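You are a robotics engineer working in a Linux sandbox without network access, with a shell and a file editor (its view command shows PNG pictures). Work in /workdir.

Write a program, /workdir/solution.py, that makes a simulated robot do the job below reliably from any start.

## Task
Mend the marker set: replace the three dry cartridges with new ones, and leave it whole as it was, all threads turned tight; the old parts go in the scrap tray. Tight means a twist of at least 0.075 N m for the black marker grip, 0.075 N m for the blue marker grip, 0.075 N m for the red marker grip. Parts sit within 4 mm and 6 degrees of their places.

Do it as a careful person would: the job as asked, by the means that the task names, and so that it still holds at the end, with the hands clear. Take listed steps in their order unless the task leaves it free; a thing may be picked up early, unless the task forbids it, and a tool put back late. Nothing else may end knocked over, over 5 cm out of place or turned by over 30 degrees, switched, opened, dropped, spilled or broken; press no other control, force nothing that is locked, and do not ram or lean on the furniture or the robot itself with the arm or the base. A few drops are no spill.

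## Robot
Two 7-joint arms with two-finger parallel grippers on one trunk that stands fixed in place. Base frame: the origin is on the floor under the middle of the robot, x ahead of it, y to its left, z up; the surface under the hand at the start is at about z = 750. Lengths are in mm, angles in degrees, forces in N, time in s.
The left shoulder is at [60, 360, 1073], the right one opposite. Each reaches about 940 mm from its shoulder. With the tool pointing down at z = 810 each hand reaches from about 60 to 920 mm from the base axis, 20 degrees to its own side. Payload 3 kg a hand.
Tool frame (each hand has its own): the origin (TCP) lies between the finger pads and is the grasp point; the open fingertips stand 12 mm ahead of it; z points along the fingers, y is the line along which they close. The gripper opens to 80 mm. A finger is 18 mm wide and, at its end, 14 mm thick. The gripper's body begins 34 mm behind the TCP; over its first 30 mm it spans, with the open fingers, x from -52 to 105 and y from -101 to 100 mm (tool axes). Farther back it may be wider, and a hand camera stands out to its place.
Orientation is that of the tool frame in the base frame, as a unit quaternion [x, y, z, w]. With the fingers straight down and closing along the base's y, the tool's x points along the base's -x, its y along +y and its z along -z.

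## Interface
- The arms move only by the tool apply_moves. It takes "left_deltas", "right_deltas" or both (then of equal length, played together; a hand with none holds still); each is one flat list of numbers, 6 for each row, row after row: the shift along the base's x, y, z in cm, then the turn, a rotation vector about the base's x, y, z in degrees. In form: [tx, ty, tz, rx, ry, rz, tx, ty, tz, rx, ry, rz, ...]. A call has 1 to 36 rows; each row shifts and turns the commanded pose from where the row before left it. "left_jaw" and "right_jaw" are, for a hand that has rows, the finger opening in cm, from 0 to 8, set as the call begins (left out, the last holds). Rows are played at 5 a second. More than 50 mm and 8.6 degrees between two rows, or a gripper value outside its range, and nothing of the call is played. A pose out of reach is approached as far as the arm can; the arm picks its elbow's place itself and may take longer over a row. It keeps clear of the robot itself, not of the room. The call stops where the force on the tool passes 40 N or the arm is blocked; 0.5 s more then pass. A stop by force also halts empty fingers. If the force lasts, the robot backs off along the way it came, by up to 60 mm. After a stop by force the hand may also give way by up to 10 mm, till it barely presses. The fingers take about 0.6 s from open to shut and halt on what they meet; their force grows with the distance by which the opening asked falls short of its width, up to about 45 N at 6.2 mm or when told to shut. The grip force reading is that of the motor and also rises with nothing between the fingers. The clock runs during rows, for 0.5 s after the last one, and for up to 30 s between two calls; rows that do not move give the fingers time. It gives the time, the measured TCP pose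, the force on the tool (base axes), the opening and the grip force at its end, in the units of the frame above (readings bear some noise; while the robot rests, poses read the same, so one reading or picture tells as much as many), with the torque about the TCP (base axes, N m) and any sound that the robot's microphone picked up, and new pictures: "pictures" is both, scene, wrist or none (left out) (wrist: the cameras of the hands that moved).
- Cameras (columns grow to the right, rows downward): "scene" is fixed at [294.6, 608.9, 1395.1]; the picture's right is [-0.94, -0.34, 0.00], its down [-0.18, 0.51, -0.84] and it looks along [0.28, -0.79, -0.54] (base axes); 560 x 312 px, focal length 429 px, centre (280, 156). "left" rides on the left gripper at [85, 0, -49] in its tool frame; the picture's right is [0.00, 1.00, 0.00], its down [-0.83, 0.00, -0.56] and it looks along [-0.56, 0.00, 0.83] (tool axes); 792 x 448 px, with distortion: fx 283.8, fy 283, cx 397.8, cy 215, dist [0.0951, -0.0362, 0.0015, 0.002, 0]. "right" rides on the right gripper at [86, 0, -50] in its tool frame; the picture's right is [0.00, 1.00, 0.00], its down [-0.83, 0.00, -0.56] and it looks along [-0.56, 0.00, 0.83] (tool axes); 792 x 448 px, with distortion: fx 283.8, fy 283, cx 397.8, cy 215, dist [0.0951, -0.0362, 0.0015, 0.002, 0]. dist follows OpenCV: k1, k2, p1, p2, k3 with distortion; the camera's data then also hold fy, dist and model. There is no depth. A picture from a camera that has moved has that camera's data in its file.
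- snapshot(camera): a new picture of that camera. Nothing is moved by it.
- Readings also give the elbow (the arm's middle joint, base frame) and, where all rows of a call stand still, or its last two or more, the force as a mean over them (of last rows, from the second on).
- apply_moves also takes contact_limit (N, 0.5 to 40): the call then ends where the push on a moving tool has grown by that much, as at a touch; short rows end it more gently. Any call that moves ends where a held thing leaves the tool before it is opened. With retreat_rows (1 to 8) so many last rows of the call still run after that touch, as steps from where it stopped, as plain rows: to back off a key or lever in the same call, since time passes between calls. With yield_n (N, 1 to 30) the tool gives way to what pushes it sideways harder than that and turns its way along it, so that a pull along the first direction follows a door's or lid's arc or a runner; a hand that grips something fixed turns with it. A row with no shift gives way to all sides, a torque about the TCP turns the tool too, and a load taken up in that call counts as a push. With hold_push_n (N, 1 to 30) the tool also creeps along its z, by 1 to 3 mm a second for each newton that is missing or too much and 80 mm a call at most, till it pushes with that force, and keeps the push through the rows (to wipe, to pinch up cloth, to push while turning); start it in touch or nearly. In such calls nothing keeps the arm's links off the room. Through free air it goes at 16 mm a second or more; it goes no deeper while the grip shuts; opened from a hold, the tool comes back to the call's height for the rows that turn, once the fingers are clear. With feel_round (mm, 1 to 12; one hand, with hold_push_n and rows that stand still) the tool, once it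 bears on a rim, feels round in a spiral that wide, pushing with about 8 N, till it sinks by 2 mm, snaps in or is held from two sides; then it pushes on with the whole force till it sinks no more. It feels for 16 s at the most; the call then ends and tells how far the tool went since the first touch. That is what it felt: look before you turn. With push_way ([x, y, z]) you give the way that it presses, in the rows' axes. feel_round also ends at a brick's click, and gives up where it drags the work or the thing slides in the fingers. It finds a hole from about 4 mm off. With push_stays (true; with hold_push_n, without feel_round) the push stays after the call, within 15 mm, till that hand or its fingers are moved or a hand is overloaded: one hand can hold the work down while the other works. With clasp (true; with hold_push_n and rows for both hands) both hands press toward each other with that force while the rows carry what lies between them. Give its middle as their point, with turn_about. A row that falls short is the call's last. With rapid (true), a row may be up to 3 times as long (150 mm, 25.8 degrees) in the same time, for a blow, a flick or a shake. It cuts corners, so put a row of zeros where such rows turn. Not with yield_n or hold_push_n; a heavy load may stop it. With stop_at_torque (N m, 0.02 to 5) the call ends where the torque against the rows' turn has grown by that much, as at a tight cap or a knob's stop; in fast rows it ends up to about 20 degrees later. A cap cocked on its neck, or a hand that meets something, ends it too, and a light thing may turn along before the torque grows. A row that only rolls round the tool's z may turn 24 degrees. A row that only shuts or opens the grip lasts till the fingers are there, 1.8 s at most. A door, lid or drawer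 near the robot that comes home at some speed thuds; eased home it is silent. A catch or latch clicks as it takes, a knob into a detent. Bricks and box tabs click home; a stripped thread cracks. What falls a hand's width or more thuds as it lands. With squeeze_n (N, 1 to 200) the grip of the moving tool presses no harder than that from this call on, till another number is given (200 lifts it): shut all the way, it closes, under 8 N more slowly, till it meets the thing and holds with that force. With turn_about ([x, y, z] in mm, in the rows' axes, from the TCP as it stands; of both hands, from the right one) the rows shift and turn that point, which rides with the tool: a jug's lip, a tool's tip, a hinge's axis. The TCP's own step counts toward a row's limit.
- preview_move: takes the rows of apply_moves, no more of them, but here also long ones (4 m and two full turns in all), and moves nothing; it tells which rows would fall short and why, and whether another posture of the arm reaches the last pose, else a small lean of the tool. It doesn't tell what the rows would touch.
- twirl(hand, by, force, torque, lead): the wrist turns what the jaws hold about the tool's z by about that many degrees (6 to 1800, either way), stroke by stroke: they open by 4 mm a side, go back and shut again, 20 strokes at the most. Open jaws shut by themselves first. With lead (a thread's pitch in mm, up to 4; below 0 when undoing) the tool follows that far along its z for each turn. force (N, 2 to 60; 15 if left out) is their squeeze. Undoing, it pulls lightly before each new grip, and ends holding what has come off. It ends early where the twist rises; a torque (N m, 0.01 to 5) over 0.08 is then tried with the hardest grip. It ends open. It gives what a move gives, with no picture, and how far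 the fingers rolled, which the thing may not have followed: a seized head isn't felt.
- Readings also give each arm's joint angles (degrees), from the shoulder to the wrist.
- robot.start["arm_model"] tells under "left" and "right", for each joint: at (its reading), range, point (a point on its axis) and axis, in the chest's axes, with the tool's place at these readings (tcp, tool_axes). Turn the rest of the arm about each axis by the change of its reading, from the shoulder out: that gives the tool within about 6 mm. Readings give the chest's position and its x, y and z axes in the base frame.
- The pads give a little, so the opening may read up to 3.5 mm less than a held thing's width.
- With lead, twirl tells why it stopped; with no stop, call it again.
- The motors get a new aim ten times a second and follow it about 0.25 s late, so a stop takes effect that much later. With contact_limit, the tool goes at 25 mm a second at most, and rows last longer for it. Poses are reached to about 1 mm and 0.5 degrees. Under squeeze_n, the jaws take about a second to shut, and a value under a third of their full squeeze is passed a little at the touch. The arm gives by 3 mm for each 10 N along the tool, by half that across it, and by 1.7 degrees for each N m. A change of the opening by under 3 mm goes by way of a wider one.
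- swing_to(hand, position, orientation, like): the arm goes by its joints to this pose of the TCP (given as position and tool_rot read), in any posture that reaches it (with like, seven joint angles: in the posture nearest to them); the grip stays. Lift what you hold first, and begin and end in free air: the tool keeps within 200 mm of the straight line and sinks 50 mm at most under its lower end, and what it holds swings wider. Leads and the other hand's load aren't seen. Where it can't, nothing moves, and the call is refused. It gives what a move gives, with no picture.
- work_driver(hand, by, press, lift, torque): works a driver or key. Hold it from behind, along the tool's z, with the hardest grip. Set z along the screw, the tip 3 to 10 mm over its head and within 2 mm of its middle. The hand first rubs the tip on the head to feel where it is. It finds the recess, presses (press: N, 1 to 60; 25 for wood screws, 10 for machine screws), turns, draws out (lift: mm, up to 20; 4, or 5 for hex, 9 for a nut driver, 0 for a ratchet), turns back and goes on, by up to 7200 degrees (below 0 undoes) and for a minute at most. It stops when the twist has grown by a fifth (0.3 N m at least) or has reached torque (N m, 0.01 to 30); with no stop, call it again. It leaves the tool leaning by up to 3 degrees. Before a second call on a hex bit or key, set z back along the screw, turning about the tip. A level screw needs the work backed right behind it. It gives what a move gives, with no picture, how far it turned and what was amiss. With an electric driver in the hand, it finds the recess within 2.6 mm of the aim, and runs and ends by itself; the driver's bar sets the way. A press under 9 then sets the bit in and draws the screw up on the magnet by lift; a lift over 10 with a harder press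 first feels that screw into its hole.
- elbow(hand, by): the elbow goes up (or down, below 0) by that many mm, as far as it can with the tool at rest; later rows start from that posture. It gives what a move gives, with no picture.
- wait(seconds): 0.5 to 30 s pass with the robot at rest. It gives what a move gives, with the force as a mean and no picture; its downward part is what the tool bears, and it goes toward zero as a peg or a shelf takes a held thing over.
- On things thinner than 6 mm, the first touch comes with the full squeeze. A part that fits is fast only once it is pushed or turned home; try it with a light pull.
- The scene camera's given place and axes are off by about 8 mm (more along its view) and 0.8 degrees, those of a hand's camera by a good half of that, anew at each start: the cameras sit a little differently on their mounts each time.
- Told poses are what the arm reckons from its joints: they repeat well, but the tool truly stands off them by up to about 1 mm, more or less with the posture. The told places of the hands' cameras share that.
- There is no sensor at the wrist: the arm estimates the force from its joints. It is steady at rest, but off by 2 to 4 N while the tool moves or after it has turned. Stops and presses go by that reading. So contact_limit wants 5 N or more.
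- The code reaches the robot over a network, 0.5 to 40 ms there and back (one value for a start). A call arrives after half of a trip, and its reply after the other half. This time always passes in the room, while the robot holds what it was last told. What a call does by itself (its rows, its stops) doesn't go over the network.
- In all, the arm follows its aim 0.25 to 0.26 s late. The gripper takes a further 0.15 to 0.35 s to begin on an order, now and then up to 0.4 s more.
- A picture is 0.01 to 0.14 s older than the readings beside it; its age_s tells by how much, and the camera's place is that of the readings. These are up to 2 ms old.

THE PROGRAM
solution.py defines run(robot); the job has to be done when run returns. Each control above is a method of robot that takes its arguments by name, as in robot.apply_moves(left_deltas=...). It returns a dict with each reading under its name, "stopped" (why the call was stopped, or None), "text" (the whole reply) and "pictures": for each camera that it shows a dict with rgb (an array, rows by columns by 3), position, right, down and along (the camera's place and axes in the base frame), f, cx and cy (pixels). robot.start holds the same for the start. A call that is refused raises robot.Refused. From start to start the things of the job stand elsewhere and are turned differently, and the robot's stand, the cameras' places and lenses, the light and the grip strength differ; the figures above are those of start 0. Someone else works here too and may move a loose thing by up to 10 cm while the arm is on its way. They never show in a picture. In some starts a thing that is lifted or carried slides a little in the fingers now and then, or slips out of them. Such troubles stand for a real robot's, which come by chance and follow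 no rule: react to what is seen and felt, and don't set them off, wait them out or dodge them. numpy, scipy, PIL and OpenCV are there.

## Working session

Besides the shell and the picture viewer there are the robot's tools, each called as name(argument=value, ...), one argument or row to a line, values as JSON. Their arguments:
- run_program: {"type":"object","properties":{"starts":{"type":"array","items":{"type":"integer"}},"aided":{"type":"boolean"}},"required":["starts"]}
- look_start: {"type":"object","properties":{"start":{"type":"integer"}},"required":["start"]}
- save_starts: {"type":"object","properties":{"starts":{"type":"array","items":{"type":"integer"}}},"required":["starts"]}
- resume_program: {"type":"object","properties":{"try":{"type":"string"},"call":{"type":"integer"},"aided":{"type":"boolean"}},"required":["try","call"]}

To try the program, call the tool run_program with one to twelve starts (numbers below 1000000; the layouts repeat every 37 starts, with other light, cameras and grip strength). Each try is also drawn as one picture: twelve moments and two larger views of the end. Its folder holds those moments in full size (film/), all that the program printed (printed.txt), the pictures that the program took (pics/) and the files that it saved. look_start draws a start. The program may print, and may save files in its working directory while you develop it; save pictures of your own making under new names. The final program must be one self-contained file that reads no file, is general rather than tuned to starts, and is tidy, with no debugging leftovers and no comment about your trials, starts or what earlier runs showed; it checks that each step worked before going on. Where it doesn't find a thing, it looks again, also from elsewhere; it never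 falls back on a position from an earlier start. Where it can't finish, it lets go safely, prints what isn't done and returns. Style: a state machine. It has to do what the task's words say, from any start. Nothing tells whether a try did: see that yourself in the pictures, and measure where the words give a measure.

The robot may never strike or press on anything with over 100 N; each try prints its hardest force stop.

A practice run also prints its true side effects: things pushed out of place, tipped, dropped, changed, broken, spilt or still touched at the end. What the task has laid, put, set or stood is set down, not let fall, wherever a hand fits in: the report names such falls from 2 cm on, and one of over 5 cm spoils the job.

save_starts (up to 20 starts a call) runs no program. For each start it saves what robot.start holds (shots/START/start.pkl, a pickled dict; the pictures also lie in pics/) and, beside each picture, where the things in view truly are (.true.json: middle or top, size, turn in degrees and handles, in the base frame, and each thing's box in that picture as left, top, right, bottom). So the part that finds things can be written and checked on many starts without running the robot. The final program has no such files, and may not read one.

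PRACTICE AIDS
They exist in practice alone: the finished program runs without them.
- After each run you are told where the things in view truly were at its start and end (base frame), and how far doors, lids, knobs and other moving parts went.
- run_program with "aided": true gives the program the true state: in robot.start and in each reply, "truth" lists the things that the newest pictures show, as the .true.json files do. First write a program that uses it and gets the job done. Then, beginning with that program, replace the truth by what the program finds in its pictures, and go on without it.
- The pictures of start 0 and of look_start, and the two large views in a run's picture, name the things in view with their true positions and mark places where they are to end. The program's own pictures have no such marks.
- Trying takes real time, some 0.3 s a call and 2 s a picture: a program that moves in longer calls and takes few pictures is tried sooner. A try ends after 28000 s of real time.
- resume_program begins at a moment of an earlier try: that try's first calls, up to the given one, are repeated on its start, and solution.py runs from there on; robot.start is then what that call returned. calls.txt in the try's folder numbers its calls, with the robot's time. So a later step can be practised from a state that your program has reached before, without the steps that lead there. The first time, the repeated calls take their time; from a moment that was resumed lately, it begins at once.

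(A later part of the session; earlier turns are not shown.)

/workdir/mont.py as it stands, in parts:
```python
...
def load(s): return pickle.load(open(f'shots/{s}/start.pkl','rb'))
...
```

View /workdir/v/b.png

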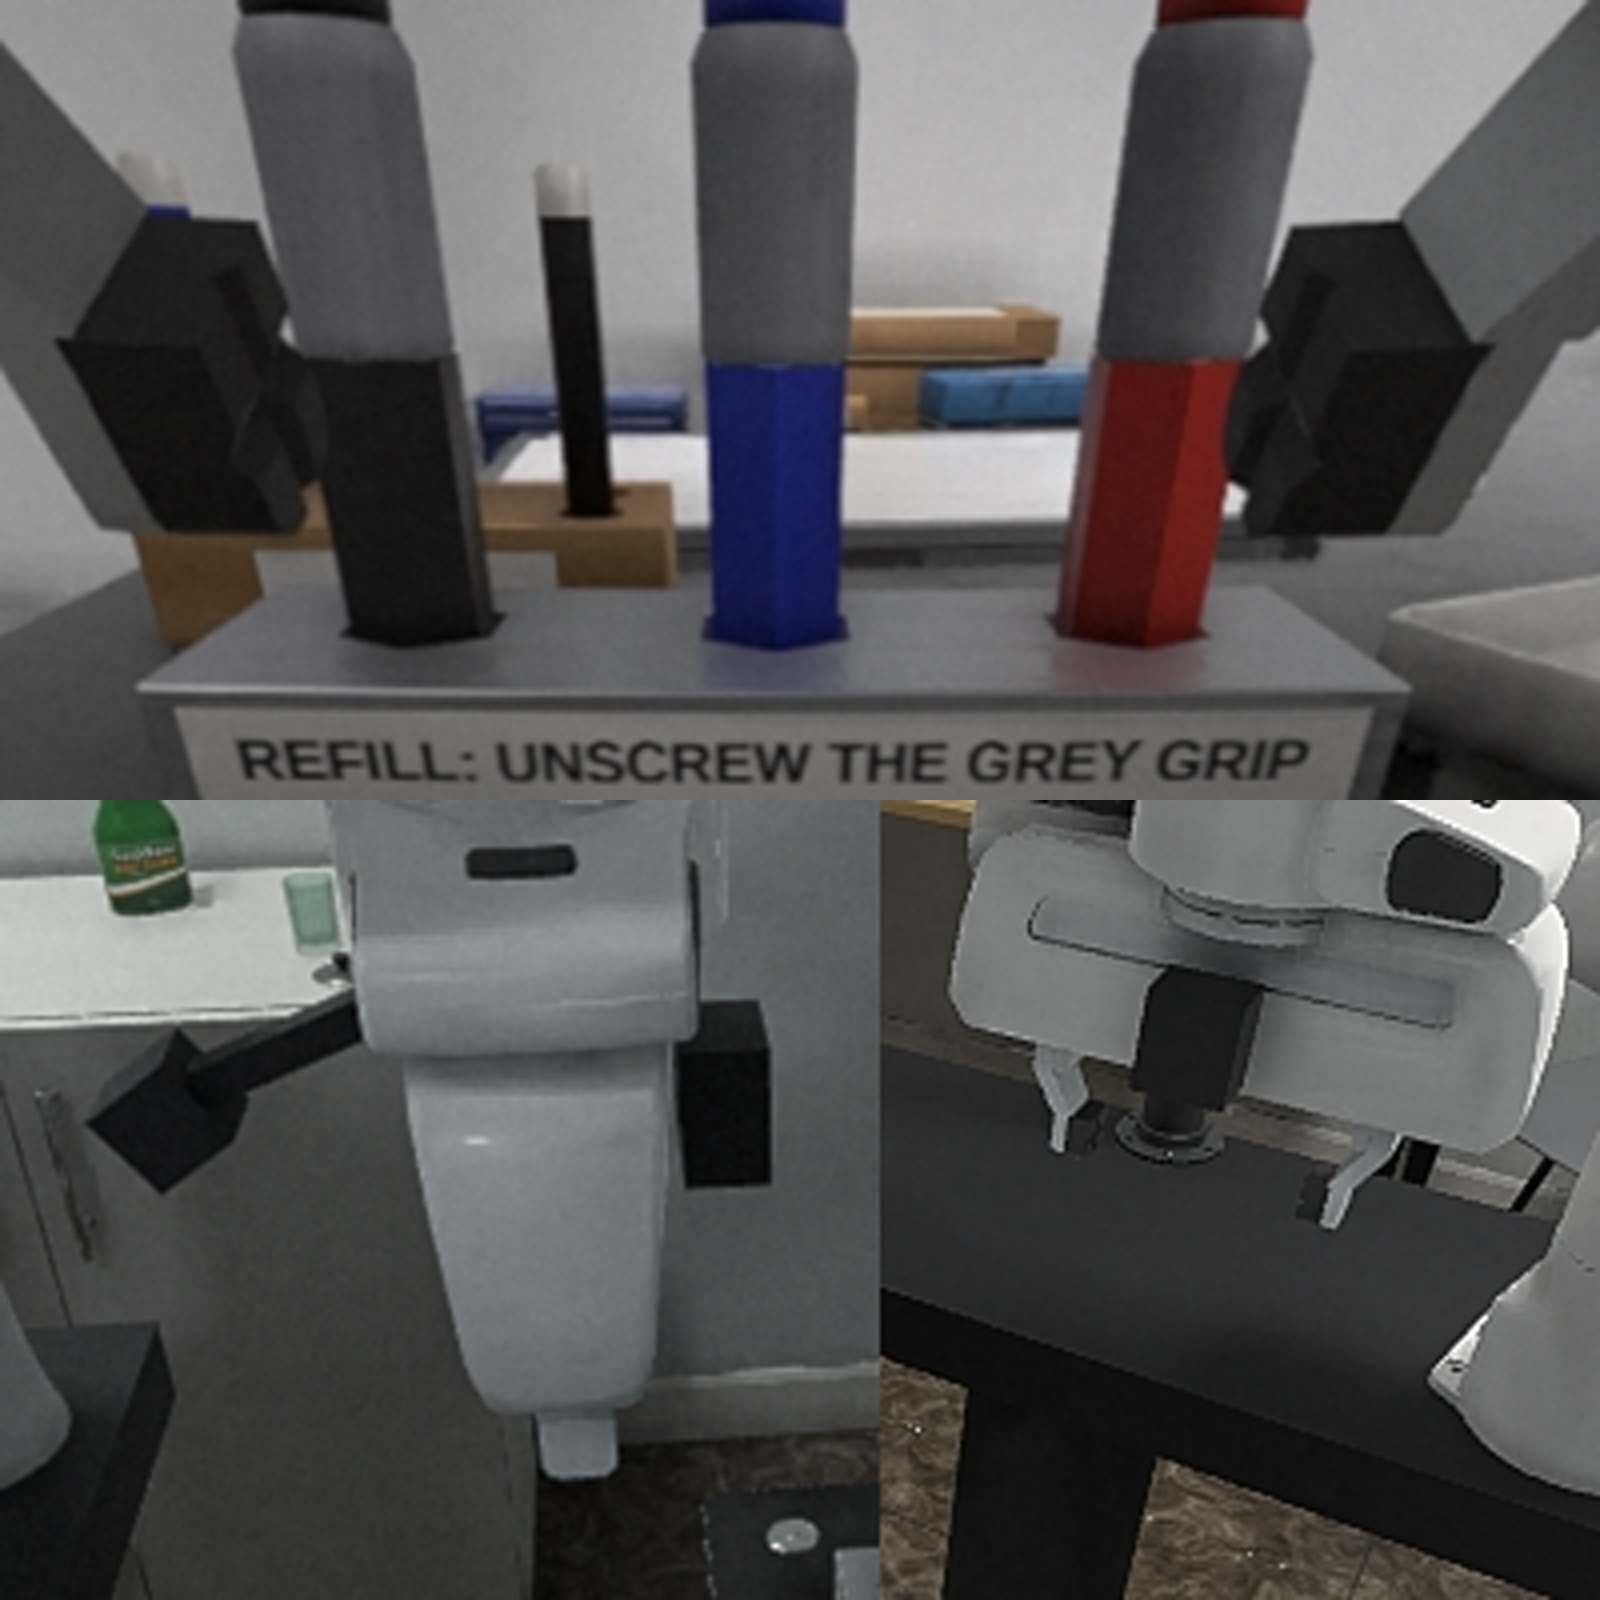

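run_program(
  starts=[0],
  aided=true,
)

```text
start 0: the program ran to its end; ended at 26 s after 6 calls; force stops 0; side effects: refill red grip is still touched; picture: runs/004_start0/film.png
truly, at the start (base frame, mm): black marker barrel middle [579.0, 53.0, 792.0], turned -90.0 degrees; ink cartridge middle [692.0, 41.0, 802.0], turned -88.0 degrees; blue marker barrel middle [579.0, -5.0, 792.0], turned -90.0 degrees; ink cartridge middle [689.0, 127.0, 802.0], turned -88.0 degrees; red marker barrel middle [579.0, -63.0, 792.0], turned -90.0 degrees; ink cartridge middle [691.0, 84.0, 802.0], turned -88.0 degrees; black marker grip middle [579.0, 53.0, 854.0], turned -90.0 degrees; black marker cap middle [579.0, 53.0, 876.0], turned -90.0 degrees; blue marker grip middle [579.0, -5.0, 854.0], turned -90.0 degrees; blue marker cap middle [579.0, -5.0, 876.0], turned -90.0 degrees; red marker grip middle [579.0, -63.0, 854.0], turned -90.0 degrees; red marker cap middle [579.0, -63.0, 876.0], turned -90.0 degrees; scrap tray top [606.0, -204.0, 754.0], turned -68.0 degrees; scrap tray middle [606.0, -204.0, 761.0], turned -68.0 degrees; refill holder middle [575.0, -5.0, 767.0], turned -90.0 degrees; cartridge holder middle [705.0, 85.0, 765.0], turned -88.0 degrees
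truly, at the end (base frame, mm): black marker barrel middle [579.0, 53.0, 792.0], turned -90.0 degrees; ink cartridge middle [692.0, 41.0, 802.0], turned -88.0 degrees; blue marker barrel middle [579.0, -5.0, 792.0], turned -90.0 degrees; ink cartridge middle [689.0, 127.0, 802.0], turned -88.0 degrees; red marker barrel middle [579.0, -63.0, 797.0], turned -86.0 degrees; ink cartridge middle [691.0, 84.0, 802.0], turned -88.0 degrees; black marker grip middle [579.0, 53.0, 854.0], turned -90.0 degrees; black marker cap middle [579.0, 53.0, 876.0], turned -90.0 degrees; blue marker grip middle [579.0, -5.0, 854.0], turned -90.0 degrees; blue marker cap middle [579.0, -5.0, 876.0], turned -90.0 degrees; red marker grip middle [579.0, -64.0, 861.0], turned 161.0 degrees; red marker cap middle [579.0, -64.0, 883.0], turned 161.0 degrees; scrap tray top [606.0, -204.0, 754.0], turned -68.0 degrees; refill holder middle [575.0, -5.0, 767.0], turned -90.0 degrees; scrap tray middle [606.0, -204.0, 761.0], turned -68.0 degrees; cartridge holder middle [705.0, 85.0, 765.0], turned -88.0 degrees
--- 1 go t 2.0 stopped None
   left [486.9, 250.3, 1121.5] F [-1.0, -0.2, -0.9] M [-0.19, -0.14, 0.16] w 79.9 0.1 [6.2, -20.7, 7.4, 132.8, 2.9, 67.7, 12.1]
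   right [578.6, -62.5, 940.4] F [0.1, 1.8, 0.8] M [-0.14, -0.09, -0.02] w 35.4 0.0 [14.3, 18.2, 16.3, 115.7, -7.0, 47.0, 34.7]
   TEXT ["right joints allow a turn about the tool's z of: [90.0, -270.0]"]
--- 2 go t 2.9 stopped None
   left [487.1, 250.3, 1121.4] F [-1.0, 0.1, -0.2] M [-0.33, -0.12, 0.08] w 79.9 0.1 [6.2, -20.7, 7.4, 132.8, 2.9, 67.7, 12.1]
   right [579.2, -63.3, 899.4] F [1.2, 0.6, 2.2] M [0.01, 0.16, -0.04] w 35.4 0.1 [14.9, 22.2, 15.3, 116.7, -8.7, 42.0, 35.7]
   TEXT ["right joints allow a turn about the tool's z of: [90.0, -270.0]"]
--- 3 down t 4.9 stopped None
   left [487.3, 250.3, 1121.3] F [-0.6, -0.6, -0.1] M [-0.24, 0.07, 0.19] w 79.9 0.1 [6.2, -20.7, 7.4, 132.8, 2.9, 67.7, 12.0]
   right [578.6, -63.0, 860.7] F [-1.2, 1.7, -0.6] M [-0.25, -0.27, 0.07] w 35.4 0.1 [15.7, 26.5, 14.3, 116.6, -10.3, 38.4, 36.3]
   TEXT ["right joints allow a turn about the tool's z of: [120.0, -270.0]"]
--- 4 grip t 7.5 stopped None
   left [487.2, 250.3, 1121.3] F [-0.2, -0.3, -0.4] M [-0.36, 0.05, 0.15] w 79.9 0.0 [6.2, -20.7, 7.4, 132.8, 2.9, 67.7, 12.0]
   right [579.0, -63.4, 860.6] F [-0.2, 1.1, -0.1] M [-0.32, -0.08, 0.02] w 21.8 16.5 [15.3, 26.5, 14.6, 116.7, -9.7, 38.2, 35.7]
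   TEXT ["right joints allow a turn about the tool's z of: [120.0, -270.0]"]
--- 5 twirl t 24.5 stopped it has come off its thread and is still held
   left [487.2, 250.3, 1121.3] F [-0.6, 0.5, -0.3] M [-0.41, -0.14, -0.01] w 79.9 0.0 [6.2, -20.7, 7.4, 132.8, 2.9, 67.7, 12.0]
   right [579.5, -63.4, 867.4] F [-10.0, 4.0, 0.8] M [-0.49, -1.04, 0.18] w 21.1 44.8 [-22.9, 42.1, 56.2, 113.8, -46.2, 50.2, -191.6]
   TEXT ['fingers rolled: -251.0', 'strokes: 3', 'stopped: it has come off its thread and is still held']
--- 6 after t 25.7 stopped None
   left [487.3, 250.3, 1121.3] F [-0.9, 0.6, -0.2] M [-0.43, -0.1, -0.04] w 79.9 0.1 [6.2, -20.7, 7.4, 132.8, 2.9, 67.7, 12.0]
   right [579.4, -63.4, 867.3] F [-9.9, 4.2, 0.7] M [-0.52, -1.0, 0.18] w 21.4 19.1 [-22.9, 42.1, 56.2, 113.8, -46.2, 50.2, -191.6]
   TEXT ["right joints allow a turn about the tool's z of: [360.0, -20.0]"]
```

View /workdir/runs/004_start0/film.png

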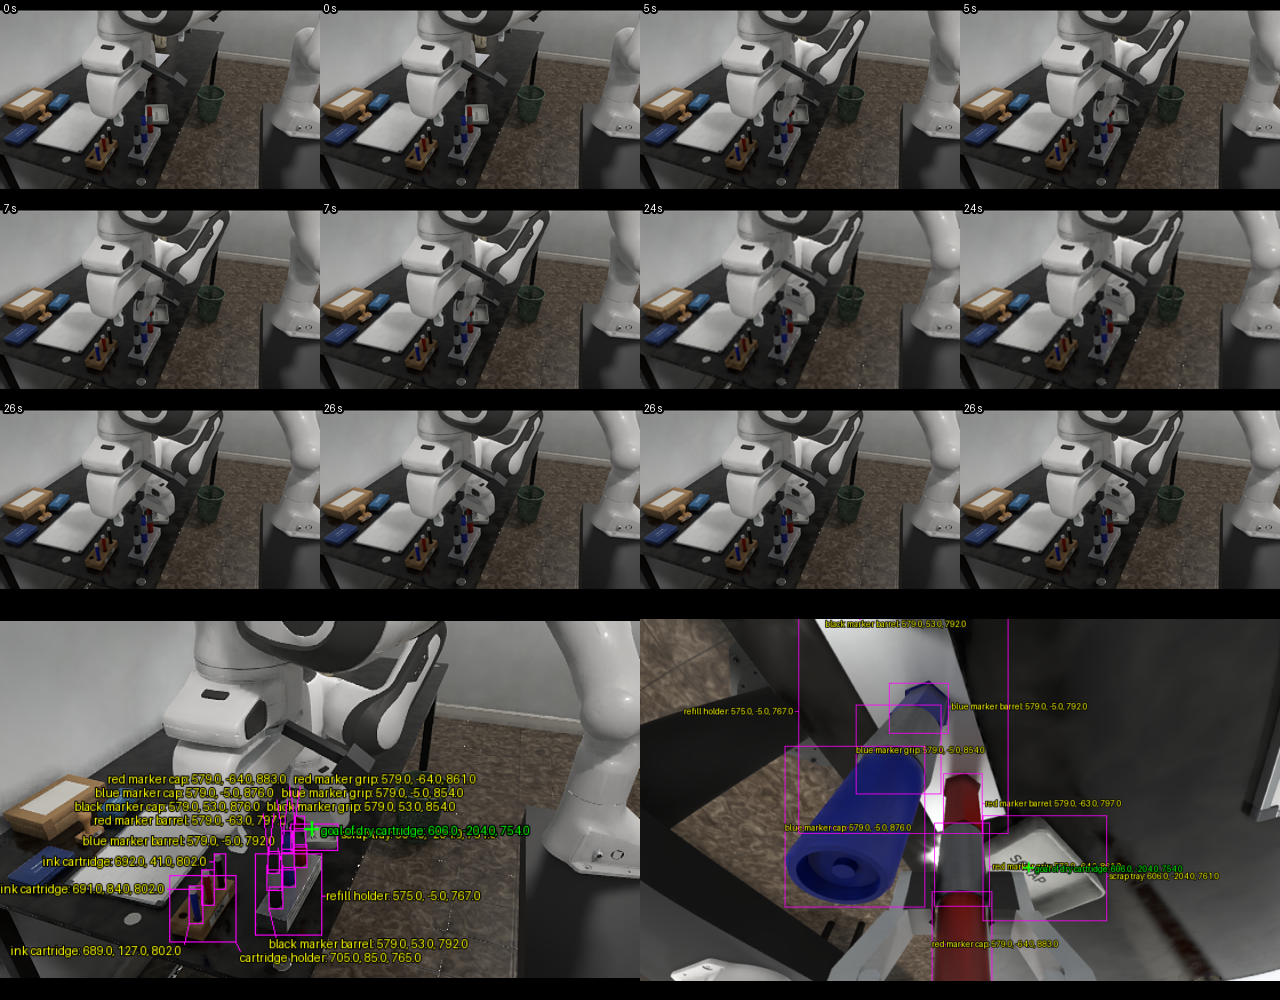

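```bash
cd /workdir; cat > show.py <<'E'
import sys,cv2,numpy as np,glob,os
# usage: show.py run n_cam n_cam ... ; options via env
run=glob.glob(f'runs/{sys.argv[1]}*')[0]
L=[]
crop=os.environ.get('CROP'); Z=float(os.environ.get('Z',1)); NC=int(os.environ.get('NC',2))
for a in sys.argv[2:]:
    n,c=a[:-1],{'r':'right','l':'left','s':'scene'}[a[-1]]
    im=cv2.imread(f'{run}/pics/{int(n):03d}_{c}.png')
    if c!='scene':
        im=cv2.rotate(im,cv2.ROTATE_180)
    else:
        im=cv2.resize(im,(792,448),interpolation=cv2.INTER_CUBIC)
    if crop:
        x0,y0,x1,y1=map(int,crop.split(',')); im=im[y0:y1,x0:x1]
    im=cv2.resize(im,None,fx=Z,fy=Z,interpolation=cv2.INTER_CUBIC)
    g=float(os.environ.get('G',1))
    if g!=1: im=(255*(im/255.)**g).astype(np.uint8)
    cv2.putText(im,a,(5,20),0,.7,(0,255,255),2)
    L.append(im)
while len(L)%NC: L.append(L[0]*0)
cv2.imwrite('v/a.png',np.vstack([np.hstack(L[i:i+NC]) for i in range(0,len(L),NC)]))
E
ls runs/004_start0/pics; python3 show.py 004 2r 3r 4r 6r
```

```text
000_left.json
000_left.png
000_right.json
000_right.png
000_scene.json
000_scene.png
002_right.json
002_right.png
003_right.json
003_right.png
003_scene.json
003_scene.png
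004_right.json
004_right.png
004_scene.json
004_scene.png
007_right.json
007_right.png
007_scene.json
007_scene.png[ WARN:0@0.056] global loadsave.cpp:275 findDecoder imread_('runs/004_start0/pics/006_right.png'): can't open/read file: check file path/integrity
Traceback (most recent call last):
  File "/workdir/show.py", line 15, in <module>
    im=cv2.resize(im,None,fx=Z,fy=Z,interpolation=cv2.INTER_CUBIC)
cv2.error: OpenCV(4.12.0) /io/opencv/modules/imgproc/src/resize.cpp:4208: error: (-215:Assertion failed) !ssize.empty() in function 'resize'
```

View /workdir/v/a.png

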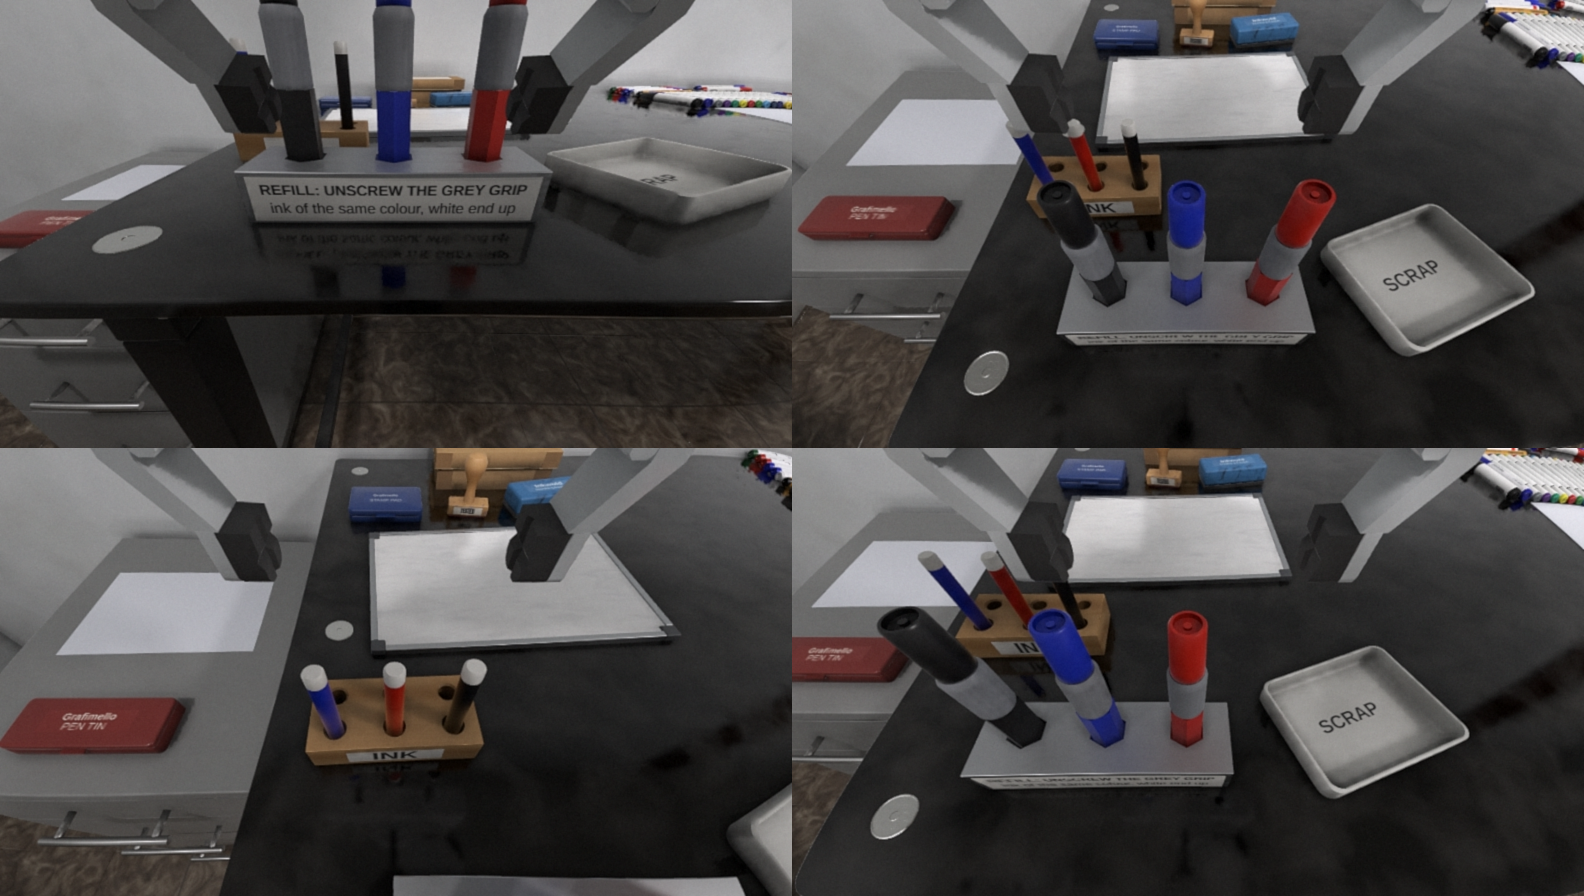

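```bash
cd /workdir; cat > base.py <<'E'
import numpy as np, cv2, pickle
from scipy.spatial.transform import Rotation as Rot
DOWN=Rot.from_quat([0,1,0,0])
def rz(a): return Rot.from_euler('z',a,degrees=True)
def ry(a): return Rot.from_euler('y',a,degrees=True)
def rx(a): return Rot.from_euler('x',a,degrees=True)
class B:
    def __init__(s,robot):
        s.r=robot; s.last=dict(robot.start); s.n=0; s.watch=['red marker barrel','red marker grip']
    def pose(s,h): return np.array(s.last[h+'_position'],float),Rot.from_quat(s.last[h+'_tool_rot'])
    def take(s,o,tag='',hs=('right',)):
        s.last.update(o); s.n+=1
        line=f"{s.n} {tag} t={o.get('t')}"
        if o.get('stopped'): line+=f" STOP[{o.get('stopped')}]"
        for h in hs:
            if h+'_position' in o:
                R=Rot.from_quat(o[h+'_tool_rot'])*DOWN.inv()
                line+=f" {h[0]} {o[h+'_position']} e{np.round(R.as_euler('ZYX',degrees=True),1).tolist()} F{o.get(h+'_wrist_force')} M{o.get(h+'_moment')} w {o.get(h+'_grip_width')}/{o.get(h+'_grip_force')} j7 {o.get(h+'_joint angles')[6]}"
        print(line)
        extra=[l for l in o['text'].split('\n') if not l.startswith(('left','right','chest','t:','stopped'))]
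        if extra: print('   TEXT',extra)
        if o.get('pictures'):
            pickle.dump(o,open(f'obs_{s.n:03d}.pkl','wb'))
            T=o.get('truth') or []
            if isinstance(T,dict): T=T.get('things',[])
            w=[(t['name'],t.get('centre'),t['yaw'],t.get('tilt'),t.get('foot_top_z'),t['size']) for t in T if any(k in t['name'] for k in s.watch)]
            if w: print('   T',w)
        return o
    def go(s,h,p=None,R=None,step=40,rstep=8,tag='go',jaw=None,hold=0,**kw):
        p0,R0=s.pose(h)
        p=p0 if p is None else np.array(p,float); R=R0 if R is None else R
        d=p-p0; rv=(R*R0.inv()).as_rotvec(degrees=True)
        n=int(max(1,np.ceil(np.linalg.norm(d)/step),np.ceil(np.linalg.norm(rv)/rstep)))
        rows=(list(d/n/10)+list(rv/n))*n+[0]*6*hold
        a={h+'_deltas':[float(x) for x in rows]}
        if jaw is not None: a[h+'_jaw']=jaw/10
        return s.take(s.r.apply_moves(**a,**kw),tag,(h,))
    def rel(s,h,d=(0,0,0),rv=(0,0,0),n=1,tag='rel',jaw=None,hold=0,**kw):
        rows=(list(np.array(d)/n/10)+list(np.array(rv)/n))*n+[0]*6*hold
        a={h+'_deltas':[float(x) for x in rows]}
        if jaw is not None: a[h+'_jaw']=jaw/10
        return s.take(s.r.apply_moves(**a,**kw),tag,(h,))
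E
cat > show.py <<'E'
import sys,cv2,numpy as np,glob,os,pickle
run=glob.glob(f'runs/{sys.argv[1]}*')[0]
L=[]
crop=os.environ.get('CROP'); Z=float(os.environ.get('Z',1)); NC=int(os.environ.get('NC',2))
for a in sys.argv[2:]:
    n,c=a[:-1],{'r':'right','l':'left','s':'scene'}[a[-1]]
    if os.path.exists(f'{run}/obs_{int(n):03d}.pkl'): im=pickle.load(open(f'{run}/obs_{int(n):03d}.pkl','rb'))['pictures'][c]['rgb'][:,:,::-1].copy()
    else: im=cv2.imread(f'{run}/pics/{int(n):03d}_{c}.png')
    if c!='scene':
        if not os.environ.get('NOROT'): im=cv2.rotate(im,cv2.ROTATE_180)
    else:
        im=cv2.resize(im,(792,448),interpolation=cv2.INTER_CUBIC)
    if crop:
        x0,y0,x1,y1=map(int,crop.split(',')); im=im[y0:y1,x0:x1]
    im=cv2.resize(im,None,fx=Z,fy=Z,interpolation=cv2.INTER_CUBIC)
    g=float(os.environ.get('G',1))
    if g!=1: im=(255*(im/255.)**g).astype(np.uint8)
    cv2.putText(im,a,(5,20),0,.7,(0,255,255),2)
    L.append(im)
while len(L)%NC: L.append(L[0]*0)
cv2.imwrite('v/a.png',np.vstack([np.hstack(L[i:i+NC]) for i in range(0,len(L),NC)]))
E
cat > solution.py <<'E'
exec(open('/workdir/base.py').read())
def run(robot):
    b=B(robot)
    b.go('right',[579,-63,940],rz(-30)*DOWN,jaw=32)
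    b.go('right',[579,-63,900])
    b.go('right',[579,-63,861],step=10,contact_limit=8,pictures='wrist',tag='down')
    for k in range(6):
        b.rel('right',jaw=0,squeeze_n=30,tag='grip')
        b.rel('right',(0,0,1.0),(0,0,180),n=9,hold=2,pictures='wrist',tag='turn')
        if k<5:
            b.rel('right',jaw=32,tag='open')
            b.rel('right',(0,0,0),(0,0,-180),n=9,tag='back')
    b.rel('right',(0,0,10),n=3,hold=2,pictures='wrist',tag='lift')
    b.rel('right',(0,0,0),(0,0,-150),n=9,tag='back',pictures='wrist')
E
```

```text
(no output)
```

run_program(
  starts=[0],
  aided=true,
)

```text
start 0: the program ran to its end; ended at 52 s after 27 calls; force stops 0; side effects: refill red grip is still touched; picture: runs/005_start0/film.png
truly, at the start (base frame, mm): black marker barrel middle [579.0, 53.0, 792.0], turned -90.0 degrees; ink cartridge middle [692.0, 41.0, 802.0], turned -88.0 degrees; blue marker barrel middle [579.0, -5.0, 792.0], turned -90.0 degrees; ink cartridge middle [689.0, 127.0, 802.0], turned -88.0 degrees; red marker barrel middle [579.0, -63.0, 792.0], turned -90.0 degrees; ink cartridge middle [691.0, 84.0, 802.0], turned -88.0 degrees; black marker grip middle [579.0, 53.0, 854.0], turned -90.0 degrees; black marker cap middle [579.0, 53.0, 876.0], turned -90.0 degrees; blue marker grip middle [579.0, -5.0, 854.0], turned -90.0 degrees; blue marker cap middle [579.0, -5.0, 876.0], turned -90.0 degrees; red marker grip middle [579.0, -63.0, 854.0], turned -90.0 degrees; red marker cap middle [579.0, -63.0, 876.0], turned -90.0 degrees; scrap tray top [606.0, -204.0, 754.0], turned -68.0 degrees; scrap tray middle [606.0, -204.0, 761.0], turned -68.0 degrees; refill holder middle [575.0, -5.0, 767.0],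 turned -90.0 degrees; cartridge holder middle [705.0, 85.0, 765.0], turned -88.0 degrees
truly, at the end (base frame, mm): black marker barrel middle [579.0, 53.0, 792.0], turned -90.0 degrees; ink cartridge middle [692.0, 41.0, 802.0], turned -88.0 degrees; blue marker barrel middle [579.0, -5.0, 792.0], turned -90.0 degrees; ink cartridge middle [689.0, 127.0, 802.0], turned -88.0 degrees; red marker barrel middle [579.0, -63.0, 792.0], turned -90.0 degrees; ink cartridge middle [691.0, 84.0, 802.0], turned -88.0 degrees; black marker grip middle [579.0, 53.0, 854.0], turned -90.0 degrees; black marker cap middle [579.0, 53.0, 876.0], turned -90.0 degrees; blue marker grip middle [579.0, -5.0, 854.0], turned -90.0 degrees; blue marker cap middle [579.0, -5.0, 876.0], turned -90.0 degrees; red marker grip middle [578.0, -64.0, 868.0], turned 110.0 degrees; red marker cap middle [578.0, -64.0, 891.0], turned 110.0 degrees; dry cartridge middle [578.0, -63.0, 807.0], turned -94.0 degrees; scrap tray top [606.0, -204.0, 754.0], turned -68.0 degrees; refill holder middle [575.0, -5.0, 767.0], turned -90.0 degrees; scrap tray middle [606.0, -204.0, 761.0], turned -68.0 degrees
7 -96.3
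15 back t=27.8 r [579.3, -64.2, 863.3] e[-30.3, -0.2, 0.1] F[1.4, 0.9, -0.4] M[-0.1, 0.19, 0.03] w 32.3/0.1 j7 66.6
16 grip t=29.1 r [579.2, -64.2, 863.6] e[-30.3, -0.2, 0.1] F[1.4, 1.1, -0.8] M[-0.07, 0.01, 0.1] w 21.4/25.8 j7 66.6
17 turn t=31.8 r [579.4, -63.7, 864.6] e[150.1, 0.2, -0.2] F[-12.3, 4.4, 1.2] M[-0.36, -0.84, 0.47] w 21.4/25.9 j7 -96.3
   T [('red marker barrel', [579.0, -63.0, 792.0], -87.0, 1, [755.0, 829.0], [20.0, 24.0, 74.0]), ('red marker grip', [581.0, -64.0, 858.0], -96.0, 1, [827.0, 889.0], [22.0, 22.0, 61.0])]
18 open t=33.2 r [579.6, -63.8, 864.3] e[150.0, 0.1, -0.0] F[-11.4, 5.0, 0.8] M[-0.23, -0.71, 0.55] w 32.3/0.0 j7 -96.4
19 back t=35.6 r [579.9, -64.1, 864.2] e[-30.5, -0.1, 0.3] F[-0.4, -0.3, 0.1] M[-0.03, -0.05, -0.01] w 32.3/0.0 j7 67.0
20 grip t=37.1 r [579.7, -64.4, 864.5] e[-29.9, 0.0, 0.1] F[-0.6, 0.5, -0.5] M[-0.08, 0.04, -0.07] w 21.1/26.0 j7 66.4
21 turn t=39.8 r [579.6, -63.9, 865.2] e[150.1, 0.1, -0.0] F[-12.5, 6.2, 1.8] M[-0.58, -1.03, 0.5] w 21.1/25.9 j7 -96.8
   T [('red marker barrel', [580.0, -63.0, 792.0], -90.0, 2, [755.0, 830.0], [20.0, 24.0, 74.0]), ('red marker grip', [581.0, -65.0, 859.0], 81.0, 0, [828.0, 889.0], [22.0, 22.0, 61.0])]
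22 open t=41.2 r [579.6, -63.9, 865.2] e[150.1, 0.1, -0.0] F[-12.7, 6.4, 1.6] M[-0.57, -1.07, 0.46] w 32.3/0.1 j7 -96.8
23 back t=43.5 r [580.1, -64.2, 865.0] e[-30.4, 0.1, 0.1] F[0.0, -0.2, -0.4] M[-0.17, -0.07, -0.06] w 32.3/0.0 j7 66.7
24 grip t=44.9 r [579.9, -63.9, 865.1] e[-30.3, 0.1, 0.1] F[-0.5, 0.4, -0.8] M[-0.22, -0.16, -0.08] w 21.1/26.0 j7 66.7
25 turn t=47.6 r [579.6, -63.7, 865.8] e[149.7, 0.1, 0.1] F[-12.6, 5.3, -0.1] M[-0.19, -0.88, 0.42] w 21.1/26.2 j7 -96.8
   T [('red marker barrel', [580.0, -63.0, 792.0], -90.0, 2, [755.0, 830.0], [20.0, 24.0, 74.0]), ('red marker grip', [581.0, -64.0, 859.0], -101.0, 0, [828.0, 889.0], [22.0, 22.0, 61.0])]
26 lift t=49.1 r [579.3, -63.5, 875.3] e[149.7, 0.1, 0.1] F[-12.3, 5.1, -1.2] M[-0.33, -0.99, 0.43] w 21.1/26.1 j7 -97.3
   T [('red marker barrel', [579.0, -63.0, 792.0], -90.0, 0, [755.0, 829.0], [20.0, 24.0, 74.0]), ('red marker grip', [581.0, -64.0, 868.0], -101.0, 0, [837.0, 899.0], [22.0, 22.0, 61.0])]
27 back t=51.5 r [579.5, -64.5, 875.7] e[0.3, 0.2, 0.0] F[-3.4, 1.6, -1.2] M[-0.08, -0.21, 0.18] w 21.1/25.7 j7 38.2
   T [('red marker barrel', [579.0, -63.0, 792.0], -90.0, 0, [755.0, 829.0], [20.0, 24.0, 74.0]), ('red marker grip', [578.0, -64.0, 868.0], 110.0, 0, [838.0, 899.0], [22.0, 22.0, 61.0])]
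```

```bash
cd /workdir; head -20 runs/005_start0/printed.txt; CROP=250,0,550,330 Z=1.7 NC=3 G=0.7 python3 show.py 005 3r 9r 13r 25r 26r 27r
```

```text
1 go t=2.0 r [579.0, -62.2, 939.9] e[-30.2, -0.1, 0.0] F[2.6, 0.8, 0.3] M[-0.08, 0.09, -0.13] w 31.6/0.1 j7 64.8
2 go t=2.7 r [578.6, -62.8, 900.1] e[-30.1, -0.1, 0.1] F[2.4, 0.1, 1.5] M[0.05, 0.18, -0.18] w 31.6/0.1 j7 65.6
3 down t=4.8 r [579.3, -63.5, 860.7] e[-30.1, -0.1, 0.1] F[-1.0, 1.6, -0.4] M[-0.25, -0.04, 0.05] w 31.6/0.0 j7 66.7
   T [('red marker barrel', [579.0, -63.0, 792.0], -90.0, 0, [755.0, 829.0], [20.0, 24.0, 74.0]), ('red marker grip', [579.0, -63.0, 854.0], -90.0, 0, [823.0, 884.0], [22.0, 22.0, 61.0])]
4 grip t=6.1 r [579.3, -63.5, 860.7] e[-30.1, -0.1, 0.1] F[-0.6, 1.4, -0.6] M[-0.23, 0.01, 0.07] w 21.4/26.4 j7 66.7
5 turn t=8.8 r [579.4, -64.3, 861.8] e[149.9, 0.1, -0.3] F[-11.3, 8.3, 0.0] M[-0.39, -0.77, 0.52] w 21.4/26.4 j7 -96.5
   T [('red marker barrel', [579.0, -63.0, 792.0], -86.0, 1, [755.0, 829.0], [20.0, 24.0, 74.0]), ('red marker grip', [580.0, -64.0, 855.0], 90.0, 1, [824.0, 886.0], [22.0, 22.0, 61.0])]
6 open t=9.9 r [579.5, -64.3, 861.8] e[149.9, -0.2, 0.1] F[-10.9, 6.4, -0.1] M[-0.51, -0.84, 0.57] w 32.3/0.2 j7 -96.8
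7 back t=12.2 r [580.0, -64.5, 862.0] e[-30.6, 0.3, 0.2] F[-2.7, -1.0, -1.8] M[0.02, -0.25, -0.09] w 32.3/0.1 j7 66.1
8 grip t=13.5 r [580.0, -64.4, 861.2] e[-30.0, 0.3, 0.2] F[-2.6, -0.1, -2.0] M[-0.1, -0.31, 0.07] w 21.8/26.1 j7 65.7
9 turn t=16.3 r [579.6, -63.8, 862.1] e[149.8, 0.0, 0.0] F[-12.3, 6.3, 1.5] M[-0.45, -1.02, 0.48] w 21.8/25.9 j7 -96.3
   T [('red marker barrel', [579.0, -64.0, 792.0], -88.0, 2, [755.0, 830.0], [20.0, 24.0, 74.0]), ('red marker grip', [581.0, -65.0, 856.0], -92.0, 2, [825.0, 887.0], [22.0, 22.0, 61.0])]
10 open t=17.4 r [579.6, -63.7, 862.1] e[149.8, 0.1, -0.0] F[-12.6, 5.1, 1.6] M[-0.53, -1.09, 0.49] w 31.6/0.0 j7 -96.2
11 back t=19.7 r [580.1, -64.3, 862.1] e[-30.3, 0.1, -0.0] F[0.0, 1.1, -1.4] M[-0.33, -0.04, -0.09] w 31.6/0.0 j7 66.8
12 grip t=21.0 r [579.8, -63.9, 862.4] e[-30.0, 0.1, -0.0] F[-1.0, 2.1, -1.3] M[-0.33, -0.13, -0.08] w 21.4/26.0 j7 66.6
13 turn t=23.7 r [579.2, -63.8, 863.8] e[149.9, 0.1, -0.1] F[-11.8, 6.8, 1.3] M[-0.49, -1.01, 0.4] w 21.4/26.4 j7 -96.4
   T [('red marker barrel', [579.0, -63.0, 792.0], -87.0, 1, [755.0, 829.0], [20.0, 24.0, 74.0]), ('red marker grip', [580.0, -64.0, 857.0], 88.0, 1, [826.0, 888.0], [22.0, 22.0, 61.0])]
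14 open t=25.4 r [579.2, -63.9, 863.5] e[149.9, 0.2, -0.1] F[-12.0, 4.6, 1.6] M[-0.46, -0.91, 0.55] w 32.3/0.0 j7 -96.3
15 back t=27.8 r [579.3, -64.2, 863.3] e[-30.3, -0.2, 0.1] F[1.4, 0.9, -0.4] M[-0.1, 0.19, 0.03] w 32.3/0.1 j7 66.6
16 grip t=29.1 r [579.2, -64.2, 863.6] e[-30.3, -0.2, 0.1] F[1.4, 1.1, -0.8] M[-0.07, 0.01, 0.1] w 21.4/25.8 j7 66.6
```

View /workdir/v/a.png

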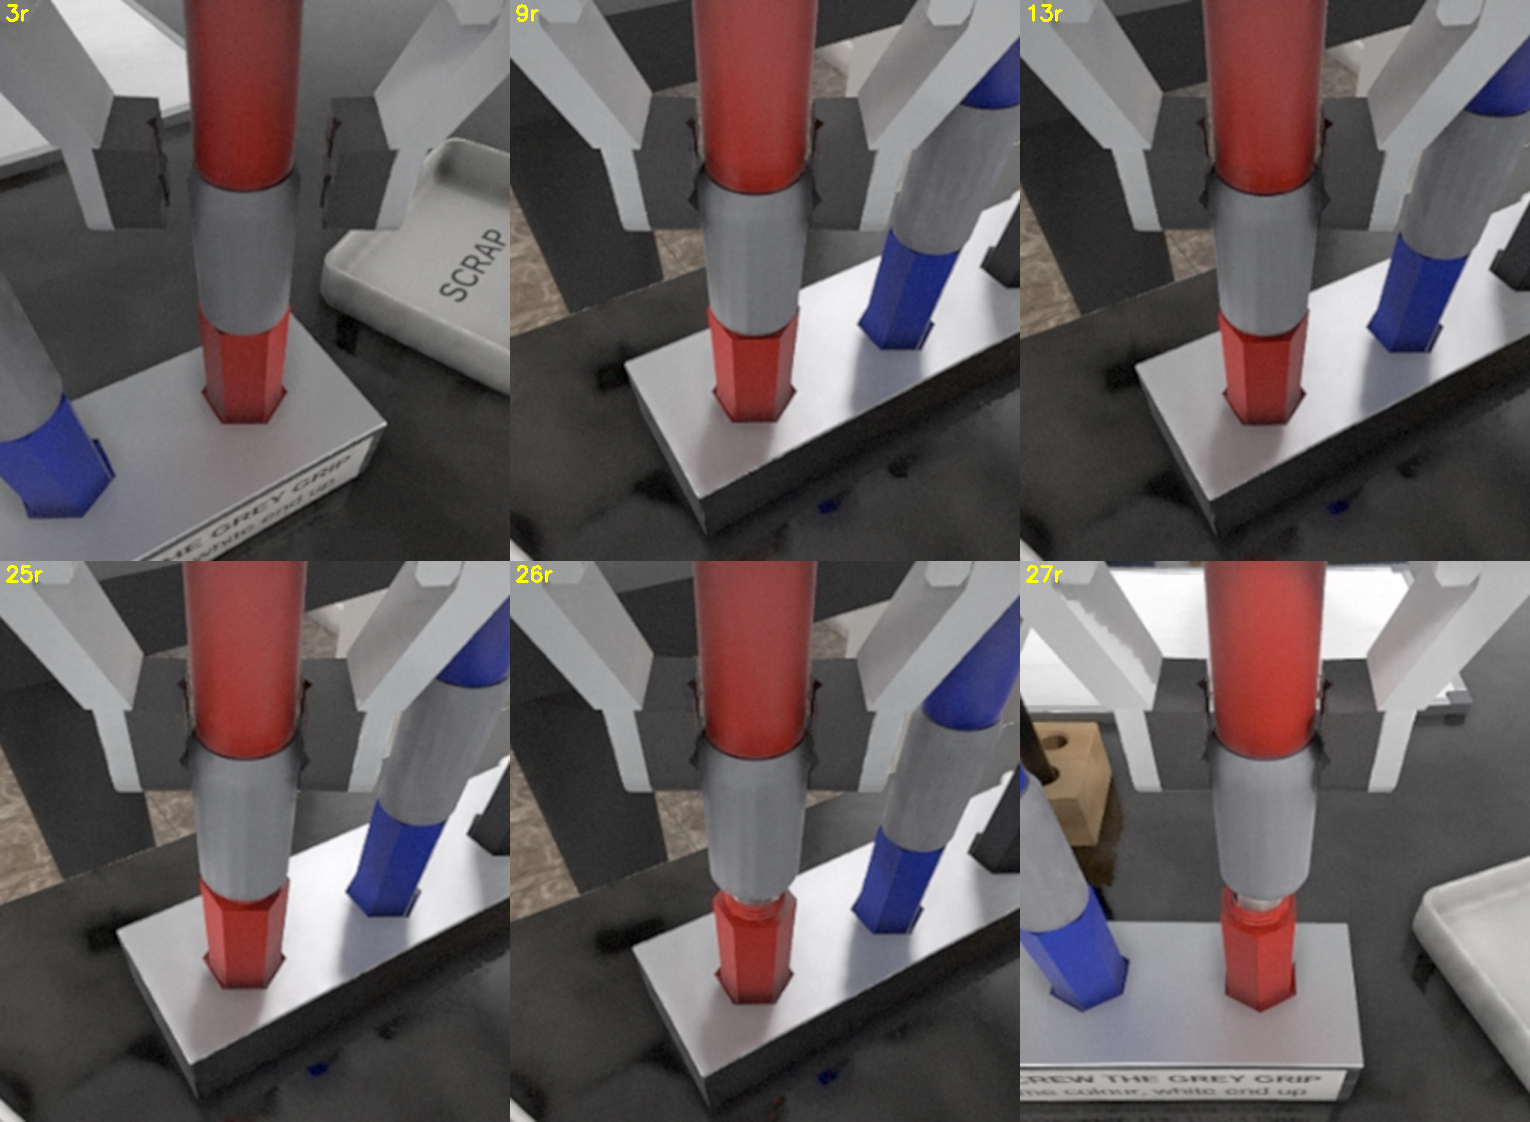

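```bash
cd /workdir; cat > solution.py <<'E'
exec(open('/workdir/base.py').read())
def run(robot):
    b=B(robot); b.watch=['red marker','dry']
    b.rel('right',(0,0,30),n=3,pictures='wrist',tag='lift')
    b.go('right',[505,-63,905],DOWN,step=20,pictures='wrist')
    b.go('right',[505,-63,800],DOWN,step=20,pictures='wrist')
    b.go('right',[505,-63,780],DOWN,step=2,contact_limit=5,pictures='wrist')
    b.rel('right',jaw=36,hold=2,pictures='wrist')
    b.go('right',[505,-63,900],DOWN,step=20,pictures='wrist')
    b.go('right',[579,-63,900],DOWN,step=20,pictures='wrist',jaw=80)
    b.go('right',[550,-63,880],ry(-30)*DOWN,step=20,pictures='wrist')
    b.go('right',[550,-63,930],DOWN,step=20)
    b.go('right',[579,-63,900],rz(-90)*DOWN,step=20,jaw=24)
    b.go('right',[579,-63,850],rz(-90)*DOWN,step=10,contact_limit=8,pictures='wrist')
    b.rel('right',jaw=0,squeeze_n=25,pictures='wrist')
    b.rel('right',(0,0,78),n=6,pictures='wrist')
    b.rel('right',(0,0,20),n=2,pictures='wrist')
    b.go('right',[600,-63,950],rz(0)*DOWN,step=20,pictures='wrist')
    b.go('left',[600,120,950],rz(-90)*ry(-30)*DOWN,pictures='wrist')
E
cat runs/005_start0/calls.txt | tail -3
```

```text
25 47.6 s apply_moves
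26 49.1 s apply_moves
27 51.5 s apply_moves
```

resume_program(
  try="005_start0",
  call=27,
  aided=true,
)

```text
start 0: the program ran to its end; ended at 82 s after 16 calls; force stops 0; side effects: dry red is still touched; picture: runs/006_start0/film.png
truly, at the start (base frame, mm): black marker barrel middle [579.0, 53.0, 792.0], turned -90.0 degrees; ink cartridge middle [692.0, 41.0, 802.0], turned -88.0 degrees; blue marker barrel middle [579.0, -5.0, 792.0], turned -90.0 degrees; ink cartridge middle [689.0, 127.0, 802.0], turned -88.0 degrees; red marker barrel middle [579.0, -63.0, 792.0], turned -90.0 degrees; ink cartridge middle [691.0, 84.0, 802.0], turned -88.0 degrees; black marker grip middle [579.0, 53.0, 854.0], turned -90.0 degrees; black marker cap middle [579.0, 53.0, 876.0], turned -90.0 degrees; blue marker grip middle [579.0, -5.0, 854.0], turned -90.0 degrees; blue marker cap middle [579.0, -5.0, 876.0], turned -90.0 degrees; red marker grip middle [579.0, -63.0, 854.0], turned -90.0 degrees; red marker cap middle [579.0, -63.0, 876.0], turned -90.0 degrees; scrap tray top [606.0, -204.0, 754.0], turned -68.0 degrees; scrap tray middle [606.0, -204.0, 761.0], turned -68.0 degrees; refill holder middle [575.0, -5.0, 767.0], turned -90.0 degrees; cartridge holder middle [705.0, 85.0, 765.0], turned -88.0 degrees
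truly, at the end (base frame, mm): black marker barrel middle [579.0, 53.0, 792.0], turned -90.0 degrees; ink cartridge middle [692.0, 41.0, 802.0], turned -88.0 degrees; blue marker barrel middle [579.0, -5.0, 792.0], turned -90.0 degrees; ink cartridge middle [689.0, 127.0, 802.0], turned -88.0 degrees; red marker barrel middle [579.0, -63.0, 792.0], turned -90.0 degrees; ink cartridge middle [691.0, 84.0, 802.0], turned -88.0 degrees; black marker grip middle [579.0, 53.0, 854.0], turned -90.0 degrees; black marker cap middle [579.0, 53.0, 876.0], turned -90.0 degrees; blue marker grip middle [579.0, -5.0, 854.0], turned -90.0 degrees; blue marker cap middle [579.0, -5.0, 876.0], turned -90.0 degrees; red marker grip middle [504.0, -63.0, 780.0], turned 109.0 degrees; red marker cap middle [504.0, -63.0, 803.0], turned 109.0 degrees; dry cartridge middle [599.0, -62.0, 907.0], turned -4.0 degrees; scrap tray top [606.0, -204.0, 754.0], turned -68.0 degrees; refill holder middle [575.0, -5.0, 767.0], turned -90.0 degrees; cartridge holder middle [705.0, 85.0, 765.0], turned -88.0 degrees
er grip', [504.0, -63.0, 780.0], 109.0, 0, [750.0, 811.0], [22.0, 22.0, 61.0]), ('red marker cap', [504.0, -63.0, 803.0], 109.0, 0, [786.0, 820.0], [18.0, 18.0, 34.0])]
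12 rel t=73.7 r [578.8, -63.6, 849.4] e[-89.8, -0.1, -0.1] F[-0.2, 3.4, 0.8] M[-0.36, -0.06, -0.02] w 11.2/21.2 j7 116.2
   T [('red marker barrel', [579.0, -63.0, 792.0], -90.0, 0, [755.0, 829.0], [20.0, 24.0, 74.0]), ('red marker grip', [504.0, -63.0, 780.0], 109.0, 0, [750.0, 811.0], [22.0, 22.0, 61.0]), ('red marker cap', [504.0, -63.0, 803.0], 109.0, 0, [786.0, 820.0], [18.0, 18.0, 34.0])]
13 rel t=75.4 r [579.0, -63.7, 927.2] e[-89.8, -0.1, -0.1] F[0.7, 2.8, 0.9] M[-0.32, 0.09, -0.29] w 11.2/22.2 j7 117.3
   T [('red marker barrel', [579.0, -63.0, 792.0], -90.0, 0, [755.0, 829.0], [20.0, 24.0, 74.0]), ('red marker grip', [504.0, -63.0, 780.0], 109.0, 0, [750.0, 811.0], [22.0, 22.0, 61.0]), ('red marker cap', [504.0, -63.0, 803.0], 109.0, 0, [786.0, 820.0], [18.0, 18.0, 34.0]), ('dry cartridge', [579.0, -62.0, 885.0], -94.0, 0, [837.0, 932.0], [12.0, 12.0, 95.0])]
14 rel t=76.3 r [578.9, -63.7, 947.7] e[-89.8, -0.1, -0.1] F[-1.2, 2.9, 1.3] M[-0.42, -0.07, -0.26] w 11.2/22.4 j7 117.6
   T [('red marker barrel', [579.0, -63.0, 792.0], -90.0, 0, [755.0, 829.0], [20.0, 24.0, 74.0]), ('red marker grip', [504.0, -63.0, 780.0], 109.0, 0, [750.0, 811.0], [22.0, 22.0, 61.0]), ('red marker cap', [504.0, -63.0, 803.0], 109.0, 0, [786.0, 820.0], [18.0, 18.0, 34.0]), ('dry cartridge', [579.0, -62.0, 905.0], -94.0, 0, [857.0, 953.0], [12.0, 12.0, 95.0])]
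15 go t=79.3 r [601.2, -63.1, 949.5] e[-0.3, 0.3, 0.2] F[-6.7, 5.9, 2.3] M[-0.48, -0.37, 0.05] w 11.2/22.1 j7 29.9
   T [('red marker barrel', [579.0, -63.0, 792.0], -90.0, 0, [755.0, 829.0], [20.0, 24.0, 74.0]), ('red marker grip', [504.0, -63.0, 780.0], 109.0, 0, [750.0, 811.0], [22.0, 22.0, 61.0]), ('red marker cap', [504.0, -63.0, 803.0], 109.0, 0, [786.0, 820.0], [18.0, 18.0, 34.0]), ('dry cartridge', [600.0, -63.0, 907.0], -4.0, 0, [859.0, 954.0], [12.0, 12.0, 95.0])]
16 go t=82.2 l [600.0, 119.7, 950.4] e[-90.4, -30.2, 0.4] F[-1.8, 0.2, -0.5] M[-0.53, -0.28, 0.39] w 79.9/0.1 j7 -104.5
   T [('red marker barrel', [579.0, -63.0, 792.0], -90.0, 0, [755.0, 829.0], [20.0, 24.0, 74.0]), ('red marker grip', [504.0, -63.0, 780.0], 109.0, 0, [750.0, 811.0], [22.0, 22.0, 61.0]), ('red marker cap', [504.0, -63.0, 803.0], 109.0, 0, [786.0, 820.0], [18.0, 18.0, 34.0]), ('dry cartridge', [599.0, -62.0, 907.0], -4.0, 0, [860.0, 955.0], [12.0, 12.0, 95.0])]
```

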